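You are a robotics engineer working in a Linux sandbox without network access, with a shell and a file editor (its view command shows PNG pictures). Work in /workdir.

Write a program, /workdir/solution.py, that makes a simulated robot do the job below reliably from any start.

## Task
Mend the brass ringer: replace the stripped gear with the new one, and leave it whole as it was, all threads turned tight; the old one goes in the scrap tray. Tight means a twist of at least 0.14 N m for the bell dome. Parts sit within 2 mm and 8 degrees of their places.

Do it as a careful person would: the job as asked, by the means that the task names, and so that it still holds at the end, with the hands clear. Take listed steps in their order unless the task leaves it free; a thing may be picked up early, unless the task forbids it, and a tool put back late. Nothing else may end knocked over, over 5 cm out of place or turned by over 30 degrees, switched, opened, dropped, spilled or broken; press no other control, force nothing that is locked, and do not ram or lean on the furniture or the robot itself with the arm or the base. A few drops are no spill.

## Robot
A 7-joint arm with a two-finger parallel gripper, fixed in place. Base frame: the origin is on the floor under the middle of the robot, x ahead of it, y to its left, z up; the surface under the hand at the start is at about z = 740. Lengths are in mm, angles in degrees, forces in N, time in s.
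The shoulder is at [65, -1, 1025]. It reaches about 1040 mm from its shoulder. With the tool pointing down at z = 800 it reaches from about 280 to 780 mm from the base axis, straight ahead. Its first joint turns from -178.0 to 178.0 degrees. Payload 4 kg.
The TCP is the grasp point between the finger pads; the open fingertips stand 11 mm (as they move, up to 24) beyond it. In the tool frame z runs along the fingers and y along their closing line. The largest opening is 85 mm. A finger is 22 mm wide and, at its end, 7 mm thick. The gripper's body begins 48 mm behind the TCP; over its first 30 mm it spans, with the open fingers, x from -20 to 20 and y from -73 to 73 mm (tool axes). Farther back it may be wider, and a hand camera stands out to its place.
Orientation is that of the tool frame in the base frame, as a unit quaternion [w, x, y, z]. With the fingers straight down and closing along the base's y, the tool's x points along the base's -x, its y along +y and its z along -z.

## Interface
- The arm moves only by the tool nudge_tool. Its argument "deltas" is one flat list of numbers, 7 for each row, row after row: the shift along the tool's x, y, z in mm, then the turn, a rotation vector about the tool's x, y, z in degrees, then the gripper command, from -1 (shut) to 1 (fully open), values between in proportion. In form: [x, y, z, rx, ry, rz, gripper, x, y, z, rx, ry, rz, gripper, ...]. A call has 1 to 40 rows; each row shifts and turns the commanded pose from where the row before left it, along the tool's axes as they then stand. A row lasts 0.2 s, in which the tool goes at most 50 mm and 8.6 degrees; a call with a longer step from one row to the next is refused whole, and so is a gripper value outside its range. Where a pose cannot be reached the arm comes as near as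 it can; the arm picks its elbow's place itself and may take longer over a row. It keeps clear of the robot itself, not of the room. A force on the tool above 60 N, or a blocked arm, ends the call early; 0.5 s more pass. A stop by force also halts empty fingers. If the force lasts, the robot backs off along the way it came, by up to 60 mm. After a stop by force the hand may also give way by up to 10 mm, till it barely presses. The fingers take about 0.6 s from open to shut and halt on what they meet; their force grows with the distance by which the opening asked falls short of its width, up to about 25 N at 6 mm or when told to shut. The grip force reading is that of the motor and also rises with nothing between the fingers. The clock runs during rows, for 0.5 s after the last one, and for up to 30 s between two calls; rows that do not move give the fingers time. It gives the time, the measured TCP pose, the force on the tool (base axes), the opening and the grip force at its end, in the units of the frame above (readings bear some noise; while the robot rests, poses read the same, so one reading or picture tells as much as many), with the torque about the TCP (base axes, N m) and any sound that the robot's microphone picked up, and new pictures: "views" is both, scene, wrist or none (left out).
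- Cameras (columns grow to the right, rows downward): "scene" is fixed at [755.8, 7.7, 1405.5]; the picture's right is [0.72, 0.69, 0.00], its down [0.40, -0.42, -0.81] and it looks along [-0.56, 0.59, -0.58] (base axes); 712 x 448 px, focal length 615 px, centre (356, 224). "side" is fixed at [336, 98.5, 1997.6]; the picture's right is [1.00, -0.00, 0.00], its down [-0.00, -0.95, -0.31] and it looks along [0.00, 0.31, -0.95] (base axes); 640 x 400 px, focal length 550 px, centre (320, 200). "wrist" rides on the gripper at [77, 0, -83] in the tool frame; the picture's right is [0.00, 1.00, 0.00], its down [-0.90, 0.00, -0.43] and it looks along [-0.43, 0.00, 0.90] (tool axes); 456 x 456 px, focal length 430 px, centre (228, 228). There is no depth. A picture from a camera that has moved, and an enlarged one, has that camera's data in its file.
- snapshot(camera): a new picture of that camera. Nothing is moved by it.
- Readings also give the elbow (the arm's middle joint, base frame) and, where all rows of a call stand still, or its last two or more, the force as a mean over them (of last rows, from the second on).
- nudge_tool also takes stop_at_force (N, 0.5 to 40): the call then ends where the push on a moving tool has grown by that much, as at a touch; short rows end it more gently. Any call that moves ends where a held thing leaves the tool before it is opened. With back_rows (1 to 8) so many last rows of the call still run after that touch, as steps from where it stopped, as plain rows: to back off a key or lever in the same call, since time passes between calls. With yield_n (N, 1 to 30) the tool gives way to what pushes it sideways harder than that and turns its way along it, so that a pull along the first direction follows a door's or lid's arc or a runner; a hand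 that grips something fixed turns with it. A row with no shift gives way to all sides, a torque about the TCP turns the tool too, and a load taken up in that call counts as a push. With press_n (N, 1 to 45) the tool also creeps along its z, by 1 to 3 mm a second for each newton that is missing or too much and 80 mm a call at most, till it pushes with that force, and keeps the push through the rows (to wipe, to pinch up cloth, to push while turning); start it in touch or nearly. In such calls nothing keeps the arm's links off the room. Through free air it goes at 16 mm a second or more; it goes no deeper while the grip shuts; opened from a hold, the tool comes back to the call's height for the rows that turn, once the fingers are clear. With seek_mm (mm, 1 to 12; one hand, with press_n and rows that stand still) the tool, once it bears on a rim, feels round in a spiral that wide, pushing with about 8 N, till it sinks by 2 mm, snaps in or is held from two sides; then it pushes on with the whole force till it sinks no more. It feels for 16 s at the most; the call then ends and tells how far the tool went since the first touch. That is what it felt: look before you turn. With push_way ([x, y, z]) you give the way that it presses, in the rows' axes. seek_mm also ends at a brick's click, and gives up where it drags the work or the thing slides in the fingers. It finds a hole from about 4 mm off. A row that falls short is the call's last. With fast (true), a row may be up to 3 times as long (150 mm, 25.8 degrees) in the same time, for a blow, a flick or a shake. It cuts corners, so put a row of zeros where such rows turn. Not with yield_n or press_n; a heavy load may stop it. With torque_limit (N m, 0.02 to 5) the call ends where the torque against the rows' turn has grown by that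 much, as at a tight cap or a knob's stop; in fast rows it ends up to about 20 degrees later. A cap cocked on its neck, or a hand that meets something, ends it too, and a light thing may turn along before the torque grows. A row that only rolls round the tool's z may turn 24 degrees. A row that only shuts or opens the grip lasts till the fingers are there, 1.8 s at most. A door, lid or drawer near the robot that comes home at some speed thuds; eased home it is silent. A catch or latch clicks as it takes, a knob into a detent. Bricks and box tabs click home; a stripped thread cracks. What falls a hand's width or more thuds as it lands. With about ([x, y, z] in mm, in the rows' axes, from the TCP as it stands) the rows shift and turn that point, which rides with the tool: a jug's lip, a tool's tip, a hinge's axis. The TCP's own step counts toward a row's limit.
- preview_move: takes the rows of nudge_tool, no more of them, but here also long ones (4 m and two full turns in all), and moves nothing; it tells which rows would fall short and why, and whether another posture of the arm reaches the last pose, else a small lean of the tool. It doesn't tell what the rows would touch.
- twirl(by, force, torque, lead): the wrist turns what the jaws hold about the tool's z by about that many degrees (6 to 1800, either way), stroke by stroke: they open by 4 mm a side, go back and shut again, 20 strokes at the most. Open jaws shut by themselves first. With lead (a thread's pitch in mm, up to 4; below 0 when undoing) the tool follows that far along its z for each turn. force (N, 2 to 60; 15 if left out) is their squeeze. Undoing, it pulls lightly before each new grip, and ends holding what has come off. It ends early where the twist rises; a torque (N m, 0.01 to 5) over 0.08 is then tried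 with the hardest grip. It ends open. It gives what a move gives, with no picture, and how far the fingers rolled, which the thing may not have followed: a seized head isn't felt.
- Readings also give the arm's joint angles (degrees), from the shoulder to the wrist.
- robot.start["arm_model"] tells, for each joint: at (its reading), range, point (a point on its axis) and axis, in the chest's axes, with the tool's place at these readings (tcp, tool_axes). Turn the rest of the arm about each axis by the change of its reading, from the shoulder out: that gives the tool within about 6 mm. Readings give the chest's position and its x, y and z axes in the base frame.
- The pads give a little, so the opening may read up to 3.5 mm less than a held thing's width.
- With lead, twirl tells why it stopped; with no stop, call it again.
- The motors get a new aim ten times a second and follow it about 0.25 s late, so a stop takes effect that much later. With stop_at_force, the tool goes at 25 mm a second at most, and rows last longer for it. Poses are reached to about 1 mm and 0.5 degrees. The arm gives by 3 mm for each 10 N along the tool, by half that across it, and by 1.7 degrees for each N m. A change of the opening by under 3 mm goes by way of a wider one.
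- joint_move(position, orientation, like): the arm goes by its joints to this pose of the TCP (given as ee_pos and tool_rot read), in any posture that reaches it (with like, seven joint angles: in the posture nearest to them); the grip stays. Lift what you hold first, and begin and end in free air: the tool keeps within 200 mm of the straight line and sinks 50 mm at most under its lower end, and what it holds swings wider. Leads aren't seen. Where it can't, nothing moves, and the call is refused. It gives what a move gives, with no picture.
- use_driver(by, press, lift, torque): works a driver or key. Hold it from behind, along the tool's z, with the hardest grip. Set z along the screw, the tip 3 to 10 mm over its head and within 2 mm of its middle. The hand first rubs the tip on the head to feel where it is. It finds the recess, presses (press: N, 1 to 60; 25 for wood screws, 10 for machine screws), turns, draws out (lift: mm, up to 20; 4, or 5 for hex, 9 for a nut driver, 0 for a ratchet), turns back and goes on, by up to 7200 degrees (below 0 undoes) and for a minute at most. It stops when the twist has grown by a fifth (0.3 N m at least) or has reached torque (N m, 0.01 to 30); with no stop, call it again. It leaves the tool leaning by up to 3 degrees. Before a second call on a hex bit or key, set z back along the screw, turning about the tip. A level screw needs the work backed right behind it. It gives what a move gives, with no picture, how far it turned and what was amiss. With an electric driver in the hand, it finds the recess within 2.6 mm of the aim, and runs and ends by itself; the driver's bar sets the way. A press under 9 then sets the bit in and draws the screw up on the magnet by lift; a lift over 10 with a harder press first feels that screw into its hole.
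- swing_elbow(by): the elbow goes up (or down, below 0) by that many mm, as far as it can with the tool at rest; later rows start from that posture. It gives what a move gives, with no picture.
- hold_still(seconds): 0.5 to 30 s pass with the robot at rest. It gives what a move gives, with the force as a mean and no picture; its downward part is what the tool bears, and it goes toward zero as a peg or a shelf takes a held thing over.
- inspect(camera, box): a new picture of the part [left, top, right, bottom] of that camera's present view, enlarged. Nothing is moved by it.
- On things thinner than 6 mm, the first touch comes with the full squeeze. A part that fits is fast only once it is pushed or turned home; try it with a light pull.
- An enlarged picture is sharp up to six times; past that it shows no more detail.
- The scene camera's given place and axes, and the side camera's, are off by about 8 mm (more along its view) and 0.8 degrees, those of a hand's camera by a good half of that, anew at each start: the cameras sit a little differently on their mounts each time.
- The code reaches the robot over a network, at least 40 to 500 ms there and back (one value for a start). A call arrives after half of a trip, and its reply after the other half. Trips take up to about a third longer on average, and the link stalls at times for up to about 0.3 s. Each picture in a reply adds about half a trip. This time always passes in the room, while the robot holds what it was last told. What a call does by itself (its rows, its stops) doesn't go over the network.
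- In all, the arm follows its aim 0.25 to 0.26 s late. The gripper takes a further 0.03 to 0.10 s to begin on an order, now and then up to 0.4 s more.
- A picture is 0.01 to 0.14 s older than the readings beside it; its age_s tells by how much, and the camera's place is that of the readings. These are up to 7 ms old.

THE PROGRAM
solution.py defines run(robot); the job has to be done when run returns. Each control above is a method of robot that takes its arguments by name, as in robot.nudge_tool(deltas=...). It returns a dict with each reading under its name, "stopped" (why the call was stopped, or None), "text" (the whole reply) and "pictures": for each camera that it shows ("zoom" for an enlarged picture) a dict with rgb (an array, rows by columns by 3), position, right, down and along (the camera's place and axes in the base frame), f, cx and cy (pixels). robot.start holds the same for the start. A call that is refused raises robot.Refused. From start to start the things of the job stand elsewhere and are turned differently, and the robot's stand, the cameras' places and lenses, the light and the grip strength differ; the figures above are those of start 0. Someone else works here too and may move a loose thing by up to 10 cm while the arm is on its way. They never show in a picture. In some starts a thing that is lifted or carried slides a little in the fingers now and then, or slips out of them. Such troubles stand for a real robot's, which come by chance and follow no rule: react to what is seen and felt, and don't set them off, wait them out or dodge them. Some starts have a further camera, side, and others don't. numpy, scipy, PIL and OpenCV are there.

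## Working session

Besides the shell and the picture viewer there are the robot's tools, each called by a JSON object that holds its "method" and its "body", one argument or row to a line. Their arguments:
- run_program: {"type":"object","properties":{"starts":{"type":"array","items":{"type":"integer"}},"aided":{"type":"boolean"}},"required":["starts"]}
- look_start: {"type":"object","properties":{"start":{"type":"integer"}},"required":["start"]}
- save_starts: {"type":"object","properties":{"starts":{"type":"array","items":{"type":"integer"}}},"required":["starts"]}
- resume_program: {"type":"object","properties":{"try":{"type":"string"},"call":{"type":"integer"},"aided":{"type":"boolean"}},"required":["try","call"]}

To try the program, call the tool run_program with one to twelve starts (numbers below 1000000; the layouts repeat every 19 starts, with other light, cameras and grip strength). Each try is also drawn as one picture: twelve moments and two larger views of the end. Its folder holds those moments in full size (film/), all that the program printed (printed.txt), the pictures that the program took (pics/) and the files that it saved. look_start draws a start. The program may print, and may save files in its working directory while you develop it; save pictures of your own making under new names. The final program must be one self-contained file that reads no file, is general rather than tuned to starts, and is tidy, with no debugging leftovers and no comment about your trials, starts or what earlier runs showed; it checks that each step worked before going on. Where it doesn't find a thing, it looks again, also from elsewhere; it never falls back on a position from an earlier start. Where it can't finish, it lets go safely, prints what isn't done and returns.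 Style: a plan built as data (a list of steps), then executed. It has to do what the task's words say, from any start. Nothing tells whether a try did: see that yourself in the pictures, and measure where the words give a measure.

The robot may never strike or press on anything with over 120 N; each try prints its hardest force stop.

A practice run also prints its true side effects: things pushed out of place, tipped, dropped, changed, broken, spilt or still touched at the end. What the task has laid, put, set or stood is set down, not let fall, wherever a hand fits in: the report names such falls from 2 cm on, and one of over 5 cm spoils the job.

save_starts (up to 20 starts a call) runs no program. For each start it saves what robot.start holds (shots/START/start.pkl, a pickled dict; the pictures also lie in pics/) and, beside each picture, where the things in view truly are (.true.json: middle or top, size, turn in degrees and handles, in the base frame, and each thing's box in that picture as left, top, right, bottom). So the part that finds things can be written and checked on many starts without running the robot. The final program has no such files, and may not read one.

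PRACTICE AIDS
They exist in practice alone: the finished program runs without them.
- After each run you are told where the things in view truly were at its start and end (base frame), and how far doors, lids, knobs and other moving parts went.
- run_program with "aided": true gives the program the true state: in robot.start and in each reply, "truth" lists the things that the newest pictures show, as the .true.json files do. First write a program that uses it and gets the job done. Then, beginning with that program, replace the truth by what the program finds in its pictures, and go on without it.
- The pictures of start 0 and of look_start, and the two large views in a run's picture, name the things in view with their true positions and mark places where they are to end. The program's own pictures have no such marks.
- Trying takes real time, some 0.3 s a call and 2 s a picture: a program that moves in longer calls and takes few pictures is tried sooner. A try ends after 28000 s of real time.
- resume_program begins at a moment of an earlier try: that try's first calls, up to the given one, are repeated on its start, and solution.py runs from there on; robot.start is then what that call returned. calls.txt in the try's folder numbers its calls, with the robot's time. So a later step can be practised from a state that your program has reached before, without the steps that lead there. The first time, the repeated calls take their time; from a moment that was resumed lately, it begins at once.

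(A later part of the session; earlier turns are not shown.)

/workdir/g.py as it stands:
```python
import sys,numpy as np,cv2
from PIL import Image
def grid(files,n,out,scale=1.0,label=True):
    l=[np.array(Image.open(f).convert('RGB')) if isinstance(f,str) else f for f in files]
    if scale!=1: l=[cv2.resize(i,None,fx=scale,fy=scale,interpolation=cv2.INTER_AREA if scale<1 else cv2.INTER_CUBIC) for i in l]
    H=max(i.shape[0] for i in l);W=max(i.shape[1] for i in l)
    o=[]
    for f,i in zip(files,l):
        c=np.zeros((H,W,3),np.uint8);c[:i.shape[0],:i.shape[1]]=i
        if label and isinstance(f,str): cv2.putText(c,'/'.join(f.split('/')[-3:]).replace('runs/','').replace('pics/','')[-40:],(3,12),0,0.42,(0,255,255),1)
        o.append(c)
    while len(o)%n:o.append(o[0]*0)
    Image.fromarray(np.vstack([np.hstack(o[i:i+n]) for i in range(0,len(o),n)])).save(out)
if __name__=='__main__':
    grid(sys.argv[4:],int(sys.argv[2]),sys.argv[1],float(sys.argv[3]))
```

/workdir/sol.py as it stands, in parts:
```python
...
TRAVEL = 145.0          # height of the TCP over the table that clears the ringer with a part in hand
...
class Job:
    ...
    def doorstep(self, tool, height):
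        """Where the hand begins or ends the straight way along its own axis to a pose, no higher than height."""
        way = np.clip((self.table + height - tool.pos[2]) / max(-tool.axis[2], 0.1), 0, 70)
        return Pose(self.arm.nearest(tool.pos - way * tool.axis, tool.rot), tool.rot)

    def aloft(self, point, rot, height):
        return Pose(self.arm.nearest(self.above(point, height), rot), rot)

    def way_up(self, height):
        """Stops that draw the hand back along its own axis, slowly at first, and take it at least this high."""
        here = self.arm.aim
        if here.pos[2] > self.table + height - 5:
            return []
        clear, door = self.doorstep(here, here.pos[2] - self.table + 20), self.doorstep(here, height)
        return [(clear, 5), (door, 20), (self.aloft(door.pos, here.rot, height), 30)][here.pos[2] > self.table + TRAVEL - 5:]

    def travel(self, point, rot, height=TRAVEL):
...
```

```bash
cd /workdir && sed -n 860,1300p sol.py; cat dev_tail.py; cat lg.sh; cat u.py; cat sheet.py
```

```text
        pose = fit(thing, views, Pose(guess.pos, turn(UP * guess.yaw)), (slack, slack, 0), spread)
        if pose.match < 0.7 and thing.radius < 20:
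            leaning = fit(thing, views, Pose(guess.pos, turn(UP * pose.yaw)), (slack, slack, 0), spread, LEANS, 12)
            pose = max(pose, leaning, key=lambda p: p.match)
        return pose if pose.match > SEEN and self.has_colour(thing, pose, views[0]) else None

    def locate(self, thing):
        for guess in self.guesses(thing):
            pose = self.measure(thing, guess)
            if pose:
                self.places[thing] = pose
                return pose
        raise Stuck(f"the {thing.name} is nowhere to be seen")

    # ---- handling parts

    def obstacles(self, part, near, within):
        """Points of everything but a part that stands near a point: the solid ones, and those of unknown ground."""
        solid = [self.ringer.place(RINGER_SOLID)]
        solid += [pose.place(thing.solid()) for thing, pose in self.places.items() if thing is not part]
        depth = self.distance_to(self.known_ground())[::12, ::12]
        unknown = (self.map[::12, ::12] + UP * np.minimum(1.7 * depth, 265)[..., None])[depth > 10]
        return [points[length((points - near) * FLAT) < within] for points in (np.concatenate(solid), unknown)]

    def clearest(self, part, choices):
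        """Of (tool pose, cost) pairs, the pose that best keeps the open hand off everything but the part."""
        solid, unknown = self.obstacles(part, choices[0][0].pos, 170)
        boxes = hand_boxes(part.width)
        corners = np.array([(x, y, box[4]) for box in boxes for x in box[:2] for y in box[2:4]])

        def cost(choice):
            tool, cost = choice
            gaps = np.append(clearances(boxes, tool.local(solid)), 2 * (tool.place(corners)[:, 2].min() - self.table))
            doubt = np.clip(10 - clearances(boxes[4:], tool.local(unknown)), 0, 20)
            cost += np.square(np.maximum(4 - gaps, 0)).sum() + 0.1 * (np.maximum(12 - gaps, 0).sum() + doubt.sum())
            return cost + self.arm.overreach(Pose(tool.pos - 50 * tool.axis, tool.rot))

        return min(choices, key=cost)[0]

    def choose_grasp(self, part, pose):
        """The tool's pose for taking a part: square to its axis where there is room, and leaning where not."""
        upright = turn(swing(UP, pose.axis)) if pose.tilt > 4 and part is not DOME else LEVEL
        waist = pose.place(-part.waist * UP)
        best = pose.yaw if part is STRIKER else self.work_heading()
        choices = []
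        if length(pose.pos - self.seat(part).pos) < 4:
            ways = lattice([best, best + 180], [0])
        else:
            ways = lattice(best + np.arange(0, 360, 15), (0, -10, 10, -20, 20, -30, 30))
        for heading, pitch in ways:
            rot = upright @ hand_down(heading, pitch)
            pos = waist - rot[:, 2] * (fingertip(part.width) - part.bite + part.waist)
            if abs(self.arm.roll(pos, heading)) < ROLL_RANGE:
                askew = abs(wrap(heading - best, 180)) / (8 if part is STRIKER else 90)
                rolling = abs(wrap(heading - self.work_heading())) / 150
                leaning = abs(pitch) / 6 + length(swing(-UP, rot[:, 2])) / 15
                blind = 3 * self.hidden(pose.pos, Pose(pos - LAST_LOOK * rot[:, 2], rot))
                choices.append((Pose(pos, rot), askew + rolling + leaning + blind))
        return self.clearest(part, choices)

    def approach(self, tool, distance):
        """Come in along the tool's axis till this far short of a pose."""
        arm, door = self.arm, self.doorstep(tool, TRAVEL)
        self.travel(door.pos, tool.rot)
        arm.arrive(arm.route((door, 25)))
        arm.arrive(arm.route((Pose(tool.pos - distance * tool.axis, tool.rot), 5)), stop_at_force=6)

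    def carry(self, tool):
        """Lift the held part and take it to just over a pose of the tool, no higher than the way needs."""
        arm, part = self.arm, self.arm.held
        if min(-arm.aim.axis[2], -tool.axis[2]) < 0.98:
            return self.approach(tool, 25)
        way = [arm.aim] + arm.route((tool, 22))
        points = np.array([pose.pos for pose in way])
        solid, unknown = self.obstacles(part, points.mean(0), length(points[0] - points[-1]) + 120)
        hang = (self.grasp.place(part.solid())[:, 2]).max()
        heights = np.full(len(way), self.table + TRAY.height + hang)
        for things, radius, depth in ((solid, part.radius + 18, hang), (solid, part.radius + 48, -10), (solid, 110, -48),
                                      (unknown, part.radius, hang), (unknown, 100, -58)):
            close = length((things - points[:, None]) * FLAT) < radius
            heights = np.maximum(heights, (close * (things[:, 2] + depth)).max(1, initial=0))
        heights = np.minimum(np.maximum.accumulate(heights), np.maximum.accumulate(heights[::-1])[::-1])
        heights = np.minimum(maximum_filter1d(heights, 3) + 7, self.table + TRAVEL)
        stops = [(Pose(pose.pos * FLAT + UP * z, pose.rot), 30) for pose, z in zip(way, heights)]
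        lifted = Pose(points[0] * FLAT + UP * min(heights[0], points[0, 2] + part.lift + 3), way[0].rot)
        arm.arrive(arm.route((lifted, 5), stops[0], *stops))

    def grip(self, part):
        """Find a part and close the fingers on it."""
        arm = self.arm
        if arm.held is part:
            return
        pose = self.locate(part)
        tool = self.choose_grasp(part, pose)
        arm.fingers(part.width + OPENING)
        self.approach(tool, LAST_LOOK)
        seen = fit(part, [arm.zoom(pose.pos, 1.3 * part.radius + 6)], pose, (2.1, 2.1, 0), (2, 2, 0.5, 0.1, 0.1, 5), spin=6)
        if seen.match < 0.7 * min(pose.match, 0.6):
            if not self.hidden(pose.pos, arm.tool):
                raise Setback(f"the {part.name} is no longer where it was")
            seen = pose
        tool.pos = tool.pos + seen.pos - pose.pos
        if arm.follow(arm.route((Pose(tool.pos - 20 * tool.axis, tool.rot), 5), (tool, 3)), stop_at_force=4):
            if length(arm.tool.pos - tool.pos) > 2.5:
                raise Setback(f"the fingers met something on their way to the {part.name}")
        else:
            arm.settle(tool.pos, 1.3)
        self.close_on(part, seen)

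    def close_on(self, part, pose):
        arm = self.arm
        arm.fingers(part.width - part.squeeze)
        if not arm.opening + 1.8 < arm.gap < part.width + 3:
            arm.fingers(part.width + OPENING)
            raise Setback(f"the fingers did not close on the {part.name}")
        arm.held = part
        self.grasp = arm.tool.inverse() * pose
        self.grasp.pos[1] = 0

    def see_held(self):
        """Measure the held part, which may have slid in the fingers, and return its pose."""
        arm, part = self.arm, self.arm.held
        guess = arm.tool * self.grasp
        views = [arm.zoom(guess.pos - UP * part.height / 3, 1.2 * part.radius + 8)]
        lean = 0.1 if part is DOME else 5
        pose = fit(part, views, guess, (2.1, 1.1, 0), (2, 1, 0.5, 0.1, lean, 5), spin=6, frame=arm.tool.rot)
        if pose.match < SEEN + 0.15:
            leans = lattice([0], [0] if part is DOME else np.arange(-24, 25, 12), [0])
            slid = fit(part, views, guess, (5, 1.1, 9), (3, 1, 3, 0.1, lean, 5), leans, 6, arm.tool.rot)
            pose = slid if slid.match > pose.match + 0.1 else pose
        if pose.match > 0.3:
            self.grasp = arm.tool.inverse() * pose
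        return arm.tool * self.grasp

    def tool_for(self, top, heading):
        """The tool's pose that holds the part upright with its top at a point."""
        rot = hand_down(heading)
        axis = rot @ self.grasp.axis
        if length(swing(axis, UP)) > 2.5:
            rot = turn(swing(axis, UP)) @ rot
        return Pose(top - rot @ self.grasp.pos, rot)

    def release(self):
        arm, part = self.arm, self.arm.held
        self.places[part], arm.held = arm.tool * self.grasp, None
        arm.fingers(part.width + OPENING)
        self.rise()

    def put_down(self, floor):
        """Carry the held part to a point, lower it till it is felt to stand, and let go."""
        arm, part = self.arm, self.arm.held
        present = arm.roll(arm.aim.pos, heading_of(arm.aim.rot[:, 0]))
        tool = self.clearest(part, [(self.tool_for(floor + UP * part.height, h), abs(arm.roll(floor, h) - present) / 90)
                                    for h in self.headings(floor)])
        self.carry(tool)
        arm.follow(arm.route((Pose(tool.pos + 7 * UP, tool.rot), 5), (Pose(tool.pos - 6 * UP, tool.rot), 1.5)), stop_at_force=3)
        if arm.tool.pos[2] - tool.pos[2] > 8:
            raise Setback(f"something is in the way of the {part.name}")
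        self.release()

    # ---- the steps

    def check_supplies(self):
        self.locate(TRAY)
        self.locate(NEW_GEAR)

    def dome_on_thread(self):
        return Pose(self.above(self.ringer.pos, DOME_TOP + self.undone), LEVEL)

    def straddle_dome(self, roll):
        """Bring the open fingers round the dome on the ringer."""
        arm = self.arm
        pos = self.dome_on_thread().pos + UP * (fingertip(DOME.width) - DOME.bite)
        tool = Pose(pos, hand_down(arm.azimuth(pos) + roll))
        arm.fingers(DOME.width + OPENING + 4)
        if length(arm.tool.pos - pos) > 8:
            self.approach(tool, 0)
        arm.arrive(arm.route((tool, 5)))
        arm.settle(pos, 1.0)

    def unscrew_dome(self):
        """Turn the dome back stroke by stroke, till a light pull brings it away."""
        arm = self.arm
        if self.dome_is_off:
            return
        for _ in range(10):
            self.straddle_dome(-ROLL_RANGE)
            self.close_on(DOME, self.dome_on_thread())
            arm.nudge([[0, 0, -THREAD_PITCH / 36, 0, 0, -10]] * 30, torque_limit=0.8, yield_n=3)
            self.undone = min(self.undone + THREAD_PITCH * 300 / 360, THREAD_DEPTH)
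            low = arm.tool.pos[2]
            arm.nudge([[0, 0, -0.7, 0, 0, 0]] * 8, stop_at_force=6)
            if arm.tool.pos[2] - low > 4:
                self.dome_is_off = True
                return
            arm.held = None
        raise Stuck("the dome does not come off")

    def set_aside(self, part):
        self.grip(part)
        self.put_down(self.free_spot(part))

    def in_tray(self, pose):
        return np.all(abs(self.places[TRAY].local(pose.pos))[:2] < (45, 35))

    def scrap(self, part):
        self.grip(part)
        self.put_down(self.above(self.places[TRAY].pos, TRAY_FLOOR))
        self.locate(TRAY)
        if not self.in_tray(self.locate(part)):
            raise Setback(f"the {part.name} is not in the tray")

    def inspect_pin(self):
        """Measure the post and the bare pin from close to where the parts will be put on."""
        cup = self.ringer * Pose(UP * CUP_Z, LEVEL)
        self.arm.fingers(85)
        self.approach(Pose(self.above(self.seat(NEW_GEAR).pos, 118), hand_down(self.work_heading())), 0)
        views = [self.arm.zoom(cup.pos + 4 * UP, 32)]
        shifts = lattice(*[np.arange(-1.5, 1.6, 0.25)] * 2, [-0.6, 0, 0.6])
        cup, = likeliest(cup_edges, views, cup, shifts, LEVEL[None], 0.25)
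        cup = refine(cup_edges, views, cup, (1, 1, 0.5, 0.01, 0.01, 0.5), (0.5, 0.4, 0.3, 0.3))
        if cup.match < 0.35:
            raise Setback("the bare pin is not to be seen")
        self.ringer = cup * Pose(-UP * CUP_Z, LEVEL)
        self.table = self.ringer.pos[2]

    def held_squarely(self, part):
        """Whether the part sits in the fingers so that they can put it on the ringer."""
        askew = wrap(heading_of(self.grasp.rot[:, 0]), 180) if part is STRIKER else 0
        bite = fingertip(part.width) - self.grasp.pos[2]
        return (length(swing(-UP, self.grasp.axis)) < 7 and abs(askew) < 25 and abs(self.grasp.pos[0]) < 6
                and part.waist - 1 < bite < part.bite + 2.5)

    def askew(self, part, pose):
        """How far a part is turned from the way it sits on the ringer."""
        return wrap(pose.yaw - self.ringer.yaw, 180) if part is STRIKER else 0.0

    def line_up(self, part, top):
        """Bring the held part, by sight, upright and with its top at a point."""
        arm = self.arm
        for _ in range(3):
            pose = self.see_held()
            if not self.held_squarely(part):
                raise Setback(f"the {part.name} has shifted in the fingers")
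            if length((top - pose.pos) * FLAT) < 0.6 and pose.tilt < 3 and abs(self.askew(part, pose)) < 2:
                break
            tool = self.tool_for(top, heading_of(arm.tool.rot[:, 0]) - self.askew(part, pose))
            arm.go(tool.pos, tool.rot, 6)

    def put_on(self, part):
        """Lower a part onto its pin or post, giving way sideways, and try round about if it lands on the tip."""
        arm, seat, heading = self.arm, self.seat(part), self.work_heading()
        self.grip(part)
        if not self.held_squarely(part):
            self.put_down(self.free_spot(part))
            self.grip(part)
        hover = seat.pos + UP * (part.lift + 4)
        self.carry(self.tool_for(hover, heading))
        for miss in [np.zeros(3)] * 2 + [1.2 * toward(heading + h) for h in (0.0, 180, 90, 270)]:
            self.line_up(part, hover + miss)
            under_tool = -arm.tool.rot @ self.grasp.pos
            stops = [(Pose(top + miss + under_tool, arm.aim.rot), step) for top, step in ((hover, 5), (seat.pos - 3 * UP, 0.7))]
            arm.follow(arm.route(*stops), stop_at_force=7, yield_n=1.5)
            proud = (arm.tool * self.grasp).pos[2] - seat.pos[2]
            if proud < min(0.6 * part.lift, 3.5):
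                return self.release()
            arm.go(arm.tool.pos + UP * (part.lift + 4 - proud), step=2)
        raise Setback(f"the {part.name} does not go on")

    def fit_part(self, part):
        self.put_on(part)
        pose = self.locate(part)
        error = pose.pos - self.seat(part).pos
        if length(error * FLAT) > 2 or abs(error[2]) > 2.5 or pose.tilt > 6 or abs(self.askew(part, pose)) > 5:
            raise Setback(f"the {part.name} does not sit in its place")

    def holds_twist(self):
        """Whether the dome stands a twist of TIGHT without turning on."""
        arm = self.arm
        arm.fingers(DOME.width - DOME.squeeze)
        for _ in range(30):
            arm.nudge([[0, 0, 0, 0, 0, 0.4]] + [[0] * 6] * 2)
            if arm.reply["ft_torque"][2] > TIGHT:
                break
        twist = arm.reply["ft_torque"][2]
        arm.fingers(DOME.width + OPENING + 4)
        return twist > TIGHT

    def tighten_dome(self):
        arm = self.arm
        if self.dome_is_off:
            self.fit_part(DOME)
            self.dome_is_off, self.undone = False, THREAD_DEPTH
        for _ in range(8):
            self.straddle_dome(60)
            stopped = arm.note(self.robot.twirl(by=560, force=15, lead=THREAD_PITCH, torque=TIGHT + 0.02))
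            self.undone = max(self.undone - abs(arm.reply["fingers rolled"]) / 360 * THREAD_PITCH, 0)
            if stopped:
                self.straddle_dome(0)
                if self.holds_twist():
                    break
        else:
            raise Stuck("the dome does not come tight")
        self.places[DOME] = self.dome_on_thread()
        if self.undone > THREAD_DEPTH / 2 or self.locate(DOME).pos[2] > self.ringer.pos[2] + DOME_TOP + 2:
            self.unscrew_dome()
            raise Setback("the dome has bound before it was down")

    def withdraw(self):
        self.arm.fingers(85)
        self.rise(LOOKOUT)

    def let_go(self):
        """Leave things safe after giving up."""
        try:
            if self.arm.held:
                self.put_down(self.free_spot(self.arm.held))
            self.rise(LOOKOUT)
        except (Setback, Stuck, self.robot.Refused) as trouble:
            print(f"While letting go: {trouble}")


PLAN = [
    ("survey the ringer", Job.survey),
    ("find the scrap tray and the new gear", Job.check_supplies),
    ("unscrew the dome", Job.unscrew_dome),
    ("set the dome aside", Job.set_aside, DOME),
    ("set the striker aside", Job.set_aside, STRIKER),
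    ("put the stripped gear in the scrap tray", Job.scrap, OLD_GEAR),
    ("inspect the bare pin", Job.inspect_pin),
    ("fit the new gear", Job.fit_part, NEW_GEAR),
    ("fit the striker", Job.fit_part, STRIKER),
    ("put the dome on and screw it tight", Job.tighten_dome),
    ("take the hand away", Job.withdraw),
]


def carry_out(job, words, action, *things):
    """Do one step, trying again after setbacks. Returns whether it is done."""
    for _ in range(TRIES):
        try:
            action(job, *things)
            return True
        except (Setback, job.robot.Refused) as trouble:
            print(f"{words}: {trouble}")
        except Stuck as trouble:
            print(f"{words}: {trouble}")
            break
    return False


def run(robot):
    job = Job(robot)
    for done, step in enumerate(PLAN):
        if not carry_out(job, *step):
            job.let_go()
            print("Not done: " + "; ".join(words for words, *_ in PLAN[done:]))
            return
    print("The ringer is mended.")


# ---- development logging (not part of the final program)
import time as _time, pickle as _pickle, traceback as _tb
np.set_printoptions(suppress=True, linewidth=200, precision=2)
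_LOG = open('log.txt', 'w')
def log(*a): _print(*a, file=_LOG, flush=True)
class _Robot:
    def __init__(s, robot): s._r = robot; s.start = robot.start; s.Refused = robot.Refused; s.n = 0; s.truth = {}
    def __getattr__(s, name):
        f = getattr(s._r, name)
        def call(**kw):
            s.n += 1; r = f(**kw)
            for t in r.get('truth') or []: s.truth[t['name']] = t
            o = {k: v for k, v in kw.items() if k != 'deltas'}
            if name in ('snapshot', 'inspect'):
                log(f'  #{s.n}', name, [(t['name'], t.get('centre'), t.get('tilt'), t.get('yaw')) for t in r.get('truth') or [] if 'gear' in t['name'] or 'bell' in t['name']])
            else:
                log(f'  #{s.n}', r['time'], name[:5], len(kw.get('deltas', [])) // 7, o or '', r['ee_pos'], 'F', r['contact_force'], 'Tz', r['ft_torque'][2], 'gap', r['finger_gap'], 'j7', r['joint angles'][6], r.get('fingers rolled', ''), (r['stopped'] or '')[:90])
            return r
        return call
def _show(v):
    if isinstance(v, Pose): return f'<{v.pos} tilt {min(v.tilt,180-v.tilt):.1f} yaw {v.yaw:.1f} m {v.match:.2f}>'
    if isinstance(v, Thing): return v.name
    if isinstance(v, (np.ndarray, float, bool, np.bool_, tuple)): return str(v)[:90]
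    return '' if v is not None else 'None'
def _wrap(owner, name, n=2):
    f = owner[name] if isinstance(owner, dict) else getattr(owner, name)
    def g(*a, **k):
        t = _time.process_time(); r = f(*a, **k)
        log(name, *[_show(v) for v in a[:n]], '->', _show(r), f'{_time.process_time()-t:.1f}s' * (isinstance(owner, dict))); return r
    owner.__setitem__(name, g) if isinstance(owner, dict) else setattr(owner, name, g)
for _n, _k in (('fit', 3), ('calibrate', 0)): _wrap(globals(), _n, _k)
for _n in ('measure', 'choose_grasp', 'free_spot', 'see_held', 'held_squarely', 'holds_twist'): _wrap(Job, _n)
_follow = Arm.follow
def _f(self, poses, **o):
    a = self.aim; t = self.tool; r = _follow(self, poses, **o)
    if not r and 'yield_n' not in o: log('     ERR', round(float(length(poses[-1].pos - a.pos)), 1), self.tool.pos - poses[-1].pos, t.pos - a.pos, turn_vector(self.tool.rot @ poses[-1].rot.T))
    return r
Arm.follow = _f
_carry_out = carry_out
def carry_out(job, words, *a):
    log('=====', words, job.robot.n)
    try: return _carry_out(job, words, *a)
    except Exception: print(_tb.format_exc()[-900:]); return False
    finally:
        log('ringer', _show(job.ringer), 'table', job.table, 'offset', job.arm.offset, 'mount', list(job.arm.mount.round(3)))
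        state = {k: v for k, v in vars(job).items() if k not in ('robot', 'arm', 'places', 'survey_views', 'map', 'ringer', 'grasp')}
        _pickle.dump(dict(state=state, mount=job.arm.mount, offset=job.arm.offset, ringer=job.ringer and (job.ringer.pos, job.ringer.rot)), open('state.pkl', 'wb'))
_print = print
def print(*a): _print(*a); log('PRINT', *a)
_run = run
def run(robot): _run(_Robot(robot))
#!/bin/bash
# lg.sh RUN [from-pattern] [to-pattern]
f=$(ls -d runs/$1*)/log.txt
awk -v a="${2:-=====}" -v b="${3:-NEVER}" '$0~a{p=1} p&&$0~b{exit} p' $f | grep -v " ERR " | sed -e "s/\[('.*//" -e 's/ mount \[.*//' -e 's/stopped in row/STOP/' -e 's/: the force on the tool changed.*//' -e "s/'stop_at_force'/sf/" -e 's/ m 0.00>/>/g' | cut -c1-${W:-190}
from sol import *
import pickle,glob,json,time,os
from g import grid
from PIL import Image
np.set_printoptions(suppress=True,linewidth=200,precision=2)
M0=np.array([1.97,-3.12,-5.07,-0.17,0.11,-0.2])
def V(f,M=M0): return View(pickle.load(open(f,'rb'))['pic'],M)
def PV(f,M=np.zeros(6)):
    d=json.load(open(f[:-4]+'.json')); d['rgb']=np.array(Image.open(f).convert('RGB')); return View(d,M)
def rgb(v): return (v.tone-20).astype(np.uint8)
def draw(v,model,p,k=1,im=None):
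    if im is None: im=cv2.resize(rgb(v),None,fx=k,fy=k,interpolation=cv2.INTER_CUBIC)
    for q in v.project(p.place(model(p.local(v.eye.pos),True)[:,0])): cv2.circle(im,tuple(int(round(t)) for t in (q+.5)*k-.5),1,(255,0,255),-1)
    return im
def truth(s):
    T={}
    for f in glob.glob(f'shots/{s}/pics/*.true.json'):
        for t in json.load(open(f))['things']: T[t['name']]=t
    return T
"""usage: sheet.py RUN out.png call call ...   contact sheet of a run's pictures by call number"""
import sys,glob,re,cv2,numpy as np
def pics(run):
    calls=[l.split() for l in open(run+'/calls.txt')]
    files=sorted(f for f in glob.glob(run+'/pics/*.png') if not re.search(r'/000_',f))
    files.sort(key=lambda f:int(re.search(r'/(\d+)_[a-z]+\.png',f).group(1)))
    ns=[int(c[0]) for c in calls if c[-1] in('snapshot','inspect')]
    ns=ns[len(ns)-len(files):]
    return dict(zip(ns,files))
if __name__=='__main__':
    run=glob.glob('runs/'+sys.argv[1]+'*')[0]; P=pics(run); ims=[]
    for n in sys.argv[3:]:
        im=cv2.imread(P[int(n)]); im=cv2.resize(im,(400,400)) ; cv2.putText(im,n,(5,20),0,0.7,(0,0,255),2); ims.append(im)
    k=min(4,len(ims))
    while len(ims)%k: ims.append(ims[0]*0)
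    cv2.imwrite(sys.argv[2],np.vstack([np.hstack(ims[i:i+k]) for i in range(0,len(ims),k)]))
```

```bash
cd /workdir && python - <<'E'
s=open('sol.py').read()
old='''        clear, door = self.doorstep(here, here.pos[2] - self.table + 20), self.doorstep(here, height)
        return [(clear, 5), (door, 20), (self.aloft(door.pos, here.rot, height), 30)][here.pos[2] > self.table + TRAVEL - 5:]
'''
new='''        door = self.doorstep(here, height)
        stops = [(door, 20), (self.aloft(door.pos, here.rot, height), 30)]
        if here.pos[2] < self.table + TRAVEL - 5:
            stops.insert(0, (self.doorstep(here, here.pos[2] - self.table + 20), 5))
        return stops
'''
assert old in s
open('sol.py','w').write(s.replace(old,new))
E
cat sol.py dev_tail.py > solution.py; grep -E "ringer|calibrate" runs/030_start0/log.txt | cut -c1-250
```

```text
===== survey the ringer 0
calibrate -> (array([ 2.16, -3.81, -5.1 , -0.23,  0.07, -0.23]), np.float64(739.8807655517359)) 2.0s
ringer <[281.17 567.47 740.19] tilt 0.0 yaw 0.2 m 0.46> table 740.1869121352688 offset [ 1.28 -0.42  0.3 ] mount [np.float64(2.16), np.float64(-3.809), np.float64(-5.098), np.float64(-0.234), np.float64(0.067), np.float64(-0.227)]
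ringer <[281.17 567.47 740.19] tilt 0.0 yaw 0.2 m 0.46> table 740.1869121352688 offset [ 1.28 -0.42  0.3 ] mount [np.float64(2.16), np.float64(-3.809), np.float64(-5.098), np.float64(-0.234), np.float64(0.067), np.float64(-0.227)]
```

{"method": "run_program", "body": {
  "starts": [0,3],
  "aided": true
}}

```text
start 0: the program ran to its end; ended at 490 s after 206 calls; force stops 0; side effects: none; picture: runs/031_start0/film.png
truly, at the start (base frame, mm): new gear middle [302.0, 490.0, 746.0], turned 43.0 degrees; bell dome middle [280.0, 568.0, 826.0], turned 0.0 degrees; scrap tray top [485.0, 533.0, 744.0], turned 0.0 degrees; leaflet middle [293.0, 744.0, 873.0], turned -1.0 degrees
truly, at the end (base frame, mm): new gear middle [296.0, 568.0, 812.0], turned 116.0 degrees; bell dome middle [280.0, 568.0, 826.0], turned 65.0 degrees; stripped gear middle [483.0, 533.0, 750.0], turned -60.0 degrees; scrap tray top [485.0, 533.0, 744.0], turned 0.0 degrees; leaflet middle [293.0, 744.0, 873.0], turned -1.0 degrees; scrap tray middle [485.0, 533.0, 754.0], turned 0.0 degrees; swarf magnet middle [645.0, 503.0, 751.0], turned 0.0 degrees
fit the striker: the striker is no longer where it was
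The ringer is mended.

start 3: the program ran to its end; ended at 475 s after 196 calls; force stops 0; side effects: none; picture: runs/031_start3/film.png
truly, at the start (base frame, mm): new gear middle [271.0, 391.0, 746.0], turned -52.0 degrees; bell dome middle [330.0, 418.0, 826.0], turned 0.0 degrees; scrap tray top [427.0, 355.0, 744.0], turned -33.0 degrees; leaflet middle [398.0, 576.0, 873.0], turned 1.0 degrees; scrap tray middle [427.0, 355.0, 754.0], turned -33.0 degrees
truly, at the end (base frame, mm): new gear middle [346.0, 418.0, 812.0], turned -68.0 degrees; bell dome middle [330.0, 418.0, 826.0], turned 66.0 degrees; stripped gear middle [429.0, 355.0, 750.0], turned 30.0 degrees; scrap tray top [427.0, 355.0, 744.0], turned -33.0 degrees; leaflet middle [398.0, 576.0, 873.0], turned 1.0 degrees; scrap tray middle [427.0, 355.0, 754.0], turned -33.0 degrees; swarf magnet middle [695.0, 353.0, 751.0], turned 0.0 degrees
The ringer is mended.
```

```bash
cd /workdir && ./lg.sh 031_start0 "===== set the dome" "===== put the dome" | cut -c1-170
```

```text
===== set the dome aside 60
free_spot  dome -> [156.25 567.38 740.19] 
  #61 160.2 nudge 11  [154.7, 567.5, 796.3] F [-1.2, 0.5, -0.6] Tz 0.01 gap 56.0 j7 119.2  
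  #62 163.6 nudge 15 {sf: 3} [154.8, 567.5, 763.4] F [-0.6, 0.0, 0.4] Tz -0.02 gap 56.0 j7 118.0  STOP 14
  #63 164.8 nudge 2  [153.3, 567.4, 763.6] F [0.1, 0.6, -0.3] Tz -0.01 gap 68.1 j7 117.9  
  #64 167.4 nudge 10  [154.8, 567.7, 887.1] F [0.2, 0.4, 0.6] Tz 0.0 gap 68.1 j7 122.4  
ringer <[281.25 567.38 740.19] tilt 0.0 yaw 0.2 m 0.46> table 740.1855976031146 offset [ 1.07 -0.28  0.25]
===== set the striker aside 64
  #65 174.2 nudge 31  [278.8, 567.3, 894.1] F [0.2, 0.1, -0.5] Tz 0.0 gap 68.1 j7 -64.3  
  #66 inspect 
fit striker  <[281.25 567.38 825.19] tilt 0.0 yaw 0.2> -> <[281.57 567.72 825.91] tilt 0.5 yaw 0.2 m 0.88> 0.5s
measure  striker -> <[281.57 567.72 825.91] tilt 0.5 yaw 0.2 m 0.88> 
choose_grasp  striker -> <[281.6  567.71 839.42] tilt 0.0 yaw 0.2> 
  #67 176.4 nudge 2  [278.6, 567.3, 894.0] F [-0.4, 0.1, 0.7] Tz -0.01 gap 50.0 j7 -64.2  
  #68 177.2 nudge 1  [279.0, 567.5, 884.0] F [0.1, 0.3, 0.4] Tz 0.02 gap 50.0 j7 -64.6  
  #69 178.0 nudge 1  [279.6, 568.2, 883.9] F [0.3, -0.3, -0.1] Tz -0.03 gap 50.0 j7 -64.6  
  #70 179.4 nudge 4 {sf: 6} [279.6, 568.6, 866.8] F [0.3, 0.4, 0.2] Tz 0.01 gap 50.0 j7 -64.5  
  #71 inspect 
fit striker  <[281.57 567.72 825.91] tilt 0.5 yaw 0.2 m 0.88> -> <[281.81 567.97 825.77] tilt 0.5 yaw 0.2 m 0.87> 0.3s
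  #72 182.3 nudge 9 {sf: 4} [280.7, 568.8, 837.7] F [-0.4, 0.7, -0.2] Tz 0.0 gap 50.0 j7 -63.8  
  #73 183.1 nudge 1  [281.1, 568.0, 838.8] F [0.3, 0.0, 0.1] Tz 0.03 gap 50.0 j7 -63.7  
  #74 184.3 nudge 2  [281.1, 567.9, 838.7] F [0.1, 0.0, 0.5] Tz 0.0 gap 38.0 j7 -63.7  
free_spot  striker -> [201.25 483.38 740.19] 
  #75 188.7 nudge 14  [200.0, 484.8, 803.3] F [-0.3, -0.2, 0.2] Tz 0.0 gap 38.0 j7 -67.5  
  #76 191.7 nudge 15 {sf: 3} [201.0, 484.3, 767.7] F [0.0, -0.8, 0.1] Tz 0.01 gap 38.0 j7 -67.0  STOP 12
  #77 192.9 nudge 2  [201.0, 484.2, 767.7] F [-0.4, -0.6, 0.7] Tz -0.01 gap 49.9 j7 -67.4  
  #78 195.7 nudge 10  [200.5, 482.7, 886.2] F [-0.4, 0.9, -0.4] Tz 0.01 gap 49.9 j7 -69.0  
ringer <[281.25 567.38 740.19] tilt 0.0 yaw 0.2 m 0.46> table 740.1855976031146 offset [ 1.07 -0.28  0.25]
===== put the stripped gear in the scrap tray 78
  #79 197.1 nudge 4  [295.8, 569.7, 889.5] F [0.2, 0.2, 0.1] Tz 0.0 gap 50.8 j7 -63.5  
  #80 inspect 
fit stripped gear  <[296.75 567.45 818.19] tilt 0.0 yaw 0.2> -> <[297.09 567.64 818.71] tilt 0.1 yaw -7.0 m 0.82> 0.3s
measure  stripped gear -> <[297.09 567.64 818.71] tilt 0.1 yaw -7.0 m 0.82> 
choose_grasp  stripped gear -> <[297.09 567.64 837.57] tilt 0.0 yaw 0.2> 
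  #81 198.9 nudge 2  [296.1, 569.6, 889.5] F [1.1, 1.1, -0.9] Tz 0.0 gap 27.9 j7 -63.5  
  #82 199.7 nudge 1  [296.4, 569.1, 885.6] F [0.0, 0.3, -0.3] Tz 0.0 gap 27.9 j7 -63.5  
  #83 200.5 nudge 1  [296.8, 568.4, 885.6] F [-0.3, -0.7, -0.3] Tz 0.01 gap 27.9 j7 -63.4  
  #84 201.9 nudge 4 {sf: 6} [296.6, 568.0, 865.8] F [-0.1, -0.7, -0.2] Tz 0.01 gap 27.9 j7 -63.3  
  #85 inspect 
fit stripped gear  <[297.09 567.64 818.71] tilt 0.1 yaw -7.0 m 0.82> -> <[296.84 567.8  818.6 ] tilt 0.1 yaw -7.0 m 0.80> 0.4s
  #86 204.9 nudge 9 {sf: 4} [296.3, 568.2, 836.5] F [-0.2, -0.7, -0.2] Tz 0.0 gap 27.9 j7 -63.1  
  #87 206.6 nudge 2  [296.4, 568.0, 837.1] F [-0.3, -0.5, 0.9] Tz 0.03 gap 16.1 j7 -62.7  
  #88 211.0 nudge 16  [481.1, 533.6, 804.8] F [-0.2, -0.3, -0.3] Tz -0.02 gap 16.1 j7 -103.6  
  #89 214.4 nudge 14 {sf: 3} [483.2, 532.4, 775.0] F [0.4, -0.6, 1.0] Tz 0.01 gap 16.1 j7 -103.2  STOP 14
  #90 215.6 nudge 2  [482.7, 533.2, 775.1] F [0.2, 0.7, -0.1] Tz 0.0 gap 28.7 j7 -103.0  
  #91 218.2 nudge 10  [481.3, 529.7, 886.4] F [0.0, -0.1, -0.5] Tz 0.03 gap 28.7 j7 -104.5  
  #92 221.4 nudge 13  [475.6, 523.0, 948.6] F [-0.2, 0.6, -0.1] Tz 0.0 gap 28.7 j7 -48.5  
  #93 inspect 
fit scrap tray  <[483.17 532.76 761.62] tilt 0.0 yaw 0.4> -> <[482.96 532.97 761.68] tilt 0.8 yaw 0.4 m 0.98> 0.2s
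measure  scrap tray -> <[482.96 532.97 761.68] tilt 0.8 yaw 0.4 m 0.98> 
  #94 222.8 nudge 2  [483.2, 532.4, 885.3] F [0.7, 0.0, -0.7] Tz 0.01 gap 28.7 j7 -48.4  
  #95 inspect 
fit stripped gear  <[484.05 532.63 756.49] tilt 0.0 yaw -67.1> -> <[484.14 532.63 757.04] tilt 0.2 yaw -66.9 m 0.87> 0.3s
measure  stripped gear -> <[484.14 532.63 757.04] tilt 0.2 yaw -66.9 m 0.87> 
ringer <[281.25 567.38 740.19] tilt 0.0 yaw 0.2 m 0.46> table 740.1855976031146 offset [ 1.07 -0.28  0.25]
===== inspect the bare pin 95
  #96 224.7 nudge 2  [482.9, 532.6, 886.1] F [1.0, 0.5, -0.6] Tz -0.04 gap 85.1 j7 -48.4  
  #97 226.3 nudge 5  [297.4, 566.0, 890.3] F [0.9, -0.5, 0.7] Tz 0.02 gap 85.1 j7 -62.0  
  #98 227.1 nudge 1  [294.6, 568.9, 881.9] F [-0.3, -0.1, -0.5] Tz 0.03 gap 85.1 j7 -61.6  
  #99 228.9 nudge 6 {sf: 6} [293.7, 569.1, 853.4] F [0.0, 0.0, -0.1] Tz 0.02 gap 85.1 j7 -61.5  
  #100 inspect 
ringer <[281.26 567.74 740.2 ] tilt 0.0 yaw 0.2> table 740.2024943559793 offset [ 1.07 -0.28  0.25]
===== fit the new gear 100
  #101 231.8 nudge 10  [303.6, 491.0, 884.6] F [-0.2, -0.3, 0.6] Tz 0.0 gap 85.1 j7 -57.1  
  #102 inspect 
fit new gear  <[303.28 489.26 753.11] tilt 0.0 yaw 5.6> -> <[303.31 489.09 752.65] tilt 0.2 yaw 5.6 m 0.97> 0.2s
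measure  new gear -> <[303.31 489.09 752.65] tilt 0.2 yaw 5.6 m 0.97> 
choose_grasp  new gear -> <[303.32 489.08 770.3 ] tilt 0.0 yaw -74.8> 
  #103 233.9 nudge 2  [303.7, 491.3, 884.2] F [-0.5, -0.7, 0.4] Tz -0.03 gap 28.3 j7 -57.2  
  #104 236.5 nudge 10  [302.6, 490.0, 884.9] F [-0.1, 0.3, 1.5] Tz 0.02 gap 28.3 j7 -122.5  
  #105 237.5 nudge 2  [303.6, 490.7, 838.5] F [1.2, 0.7, 0.3] Tz -0.01 gap 28.3 j7 -120.2  
  #106 239.9 nudge 9 {sf: 6} [302.6, 488.5, 797.9] F [-1.3, 0.2, -0.4] Tz 0.03 gap 28.3 j7 -118.8  
  #107 inspect 
fit new gear  <[303.31 489.09 752.65] tilt 0.2 yaw 5.6 m 0.97> -> <[303.02 489.14 752.56] tilt 0.2 yaw 5.5 m 0.93> 0.2s
  #108 242.7 nudge 9 {sf: 4} [302.0, 489.4, 770.2] F [0.3, 0.7, -0.2] Tz 0.02 gap 28.3 j7 -118.0  
  #109 244.1 nudge 2  [301.9, 489.7, 770.6] F [0.5, 0.2, -0.6] Tz 0.03 gap 16.7 j7 -118.1  
held_squarely  new gear -> True 
  #110 248.2 nudge 17  [296.1, 568.2, 869.0] F [0.1, 0.5, 0.3] Tz -0.03 gap 16.7 j7 -62.1  
  #111 inspect 
fit new gear  <[297.49 567.96 850.96] tilt 0.6 yaw 80.7> -> <[297.86 568.52 850.93] tilt 0.5 yaw 79.6 m 0.62> 0.2s
see_held  -> <[297.86 568.52 850.93] tilt 0.5 yaw 79.6> 
held_squarely  new gear -> True 
  #112 249.7 nudge 3  [293.8, 567.6, 850.9] F [0.1, -0.3, 0.1] Tz 0.0 gap 16.7 j7 -62.2  
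  #113 inspect 
fit new gear  <[295.56 567.92 832.83] tilt 0.5 yaw 79.5> -> <[295.49 567.67 832.79] tilt 0.5 yaw 79.6 m 0.64> 0.2s
see_held  -> <[295.49 567.67 832.79] tilt 0.5 yaw 79.6> 
held_squarely  new gear -> True 
  #114 250.9 nudge 1  [294.3, 567.9, 852.6] F [0.0, -0.1, -0.4] Tz 0.0 gap 16.7 j7 -62.2  
  #115 inspect 
fit new gear  <[295.99 567.97 834.49] tilt 0.5 yaw 79.6> -> <[295.93 567.81 834.41] tilt 0.6 yaw 79.5 m 0.63> 0.2s
see_held  -> <[295.93 567.81 834.41] tilt 0.6 yaw 79.5> 
held_squarely  new gear -> True 
  #116 252.2 nudge 1  [295.8, 567.8, 851.8] F [-0.4, -0.1, -0.4] Tz -0.01 gap 16.7 j7 -62.1  
  #117 258.6 nudge 29 {sf: 7, 'yield_n': 1.5} [295.5, 568.0, 836.5] F [-0.7, -2.1, 6.2] Tz -0.01 gap 16.7 j7 -62.0  
  #118 260.2 nudge 2  [295.4, 567.8, 836.4] F [0.7, 0.8, -0.3] Tz 0.01 gap 27.8 j7 -62.0  
  #119 262.4 nudge 8  [296.5, 567.7, 881.3] F [-0.2, 0.0, 0.0] Tz 0.01 gap 27.8 j7 -62.4  
  #120 263.2 nudge 1  [297.9, 567.4, 884.9] F [-0.2, 0.2, 0.7] Tz -0.01 gap 27.8 j7 -62.3  
  #121 inspect 
fit new gear  <[297.13 567.91 818.31] tilt 0.0 yaw 79.5> -> <[297.22 567.59 818.69] tilt 0.1 yaw 79.1 m 0.96> 0.2s
measure  new gear -> <[297.22 567.59 818.69] tilt 0.1 yaw 79.1 m 0.96> 
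ringer <[281.26 567.74 740.2 ] tilt 0.0 yaw 0.2> table 740.2024943559793 offset [ 1.07 -0.28  0.25]
===== fit the striker 121
  #122 264.9 nudge 4  [198.4, 482.4, 884.6] F [-1.1, 0.4, 0.2] Tz -0.01 gap 27.8 j7 -68.2  
  #123 inspect 
fit striker  <[201.71 484.   754.77] tilt 0.0 yaw 0.1> -> <[200.74 483.84 754.36] tilt 1.1 yaw -0.0 m 0.92> 0.3s
measure  striker -> <[200.74 483.84 754.36] tilt 1.1 yaw -0.0 m 0.92> 
choose_grasp  striker -> <[200.71 483.77 767.86] tilt 0.0 yaw -0.0> 
  #124 267.0 nudge 2  [198.7, 482.9, 884.3] F [0.2, -0.6, -0.3] Tz 0.05 gap 49.9 j7 -68.2  
  #125 267.8 nudge 1  [198.7, 482.9, 884.3] F [-0.5, -1.1, -0.6] Tz -0.03 gap 49.9 j7 -68.2  
  #126 268.8 nudge 2  [200.4, 484.8, 835.8] F [-0.1, 0.3, -0.7] Tz 0.0 gap 49.9 j7 -67.5  
  #127 271.2 nudge 9 {sf: 6} [199.9, 483.2, 793.9] F [-0.2, 0.7, -0.3] Tz 0.04 gap 49.9 j7 -66.9  
  #128 inspect 
fit striker  <[200.74 483.84 754.36] tilt 1.1 yaw -0.0 m 0.92> -> <[199.61 485.06 754.38] tilt 1.1 yaw 0.0 m 0.01> 0.1s
PRINT fit the striker: the striker is no longer where it was
  #129 274.1 nudge 10  [201.2, 484.3, 882.9] F [0.6, -0.3, -0.4] Tz -0.01 gap 49.9 j7 -68.2  
  #130 inspect 
fit striker  <[200.74 483.84 754.36] tilt 0.0 yaw -0.0> -> <[202.96 488.08 754.61] tilt 0.5 yaw 85.0 m 0.02> 0.3s
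fit striker  <[200.74 483.84 754.36] tilt 0.0 yaw 85.0> -> <[207.09 485.84 754.4 ] tilt 16.3 yaw 84.9 m 0.03> 1.1s
measure  striker -> None 
  #131 277.9 nudge 8  [237.0, 527.2, 1000.3] F [0.4, -0.2, 0.7] Tz 0.0 gap 49.9 j7 -67.3  
  #132 snapshot 
  #133 279.2 nudge 3  [238.7, 447.5, 1000.3] F [1.0, 0.2, 0.6] Tz 0.01 gap 49.9 j7 -63.5  
  #134 snapshot 
  #135 281.3 nudge 5  [131.2, 494.0, 882.7] F [0.6, -0.2, -0.2] Tz 0.01 gap 49.9 j7 -76.6  
  #136 inspect 
fit striker  <[131.89 494.37 754.2 ] tilt 0.0 yaw 0.0> -> <[131.99 489.25 755.61] tilt 0.4 yaw -0.5 m 0.94> 0.3s
measure  striker -> <[131.99 489.25 755.61] tilt 0.4 yaw -0.5 m 0.94> 
choose_grasp  striker -> <[132.01 489.23 769.12] tilt 0.0 yaw -0.5> 
  #137 283.2 nudge 2  [131.3, 493.8, 883.4] F [0.1, 0.3, 0.1] Tz -0.02 gap 49.9 j7 -76.5  
  #138 284.0 nudge 1  [131.3, 489.3, 884.1] F [-0.8, -0.6, 0.3] Tz 0.03 gap 49.9 j7 -76.9  
  #139 285.1 nudge 2  [133.6, 492.3, 837.3] F [-0.1, -1.6, 0.1] Tz -0.01 gap 49.9 j7 -76.0  
  #140 287.5 nudge 9 {sf: 6} [128.1, 487.6, 797.6] F [-0.4, -0.2, 0.2] Tz -0.03 gap 49.9 j7 -75.9  
  #141 inspect 
fit striker  <[131.99 489.25 755.61] tilt 0.4 yaw -0.5 m 0.94> -> <[132.49 489.37 755.15] tilt 0.4 yaw -0.6 m 0.89> 0.1s
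  #142 290.1 nudge 9 {sf: 4} [129.3, 487.4, 768.2] F [-1.0, -0.5, 0.1] Tz 0.02 gap 49.9 j7 -75.4  
  #143 290.9 nudge 1  [131.0, 488.9, 769.8] F [-0.2, 0.0, -0.1] Tz 0.05 gap 49.9 j7 -75.3  
  #144 291.8 nudge 1  [131.4, 489.2, 768.4] F [0.0, -0.2, 0.0] Tz -0.04 gap 49.9 j7 -75.2  
  #145 292.9 nudge 2  [130.4, 489.7, 769.1] F [1.4, 0.9, 0.1] Tz -0.01 gap 37.9 j7 -75.7  
held_squarely  striker -> True 
  #146 297.1 nudge 17  [278.9, 568.2, 870.5] F [0.8, 0.2, -0.7] Tz 0.0 gap 37.8 j7 -64.9  
  #147 inspect 
fit striker  <[280.97 567.9  856.55] tilt 0.3 yaw -0.0> -> <[280.95 567.87 856.41] tilt 0.7 yaw -7.1 m 0.85> 0.1s
see_held  -> <[280.95 567.87 856.41] tilt 0.7 yaw -7.1> 
held_squarely  striker -> True 
  #148 298.2 nudge 1  [279.2, 568.2, 866.9] F [-1.1, 0.2, -1.1] Tz 0.0 gap 37.8 j7 -58.6  
  #149 inspect 
fit striker  <[281.27 568.   852.81] tilt 0.8 yaw -0.0> -> <[280.35 568.15 852.77] tilt 0.4 yaw -0.0 m 0.85> 0.1s
see_held  -> <[280.35 568.15 852.77] tilt 0.4 yaw -0.0> 
held_squarely  striker -> True 
  #150 299.3 nudge 1  [279.2, 567.9, 865.8] F [0.5, -0.8, -0.5] Tz -0.02 gap 37.8 j7 -58.7  
  #151 inspect 
fit striker  <[280.35 567.87 851.67] tilt 0.3 yaw -0.1> -> <[280.29 567.76 851.72] tilt 0.3 yaw -0.1 m 0.86> 0.1s
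see_held  -> <[280.29 567.76 851.72] tilt 0.3 yaw -0.1> 
held_squarely  striker -> True 
  #152 300.3 nudge 1  [280.7, 567.8, 865.8] F [0.3, -0.7, 0.0] Tz 0.0 gap 37.8 j7 -58.5  
  #153 308.9 nudge 40 {sf: 7, 'yield_n': 1.5} [279.9, 567.6, 839.7] F [-0.6, -1.0, 4.0] Tz 0.0 gap 37.8 j7 -58.5  
  #154 310.1 nudge 3 {sf: 7, 'yield_n': 1.5} [279.9, 567.7, 839.6] F [-0.9, -2.0, 7.4] Tz 0.02 gap 37.8 j7 -58.5  
  #155 311.8 nudge 2  [279.8, 567.5, 839.6] F [0.0, 0.8, -0.4] Tz 0.0 gap 50.1 j7 -58.5  
  #156 314.0 nudge 8  [279.0, 566.5, 880.7] F [0.4, 0.6, 0.0] Tz -0.02 gap 50.1 j7 -58.8  
  #157 315.2 nudge 3  [279.8, 567.9, 895.2] F [0.0, 0.5, -0.4] Tz 0.0 gap 50.1 j7 -64.6  
  #158 inspect 
fit striker  <[280.99 567.56 825.52] tilt 0.0 yaw -0.1> -> <[281.49 567.38 826.18] tilt 0.5 yaw -0.1 m 0.87> 0.3s
measure  striker -> <[281.49 567.38 826.18] tilt 0.5 yaw -0.1 m 0.87> 
ringer <[281.26 567.74 740.2 ] tilt 0.0 yaw 0.2> table 740.2024943559793 offset [ 1.07 -0.28  0.25]
```

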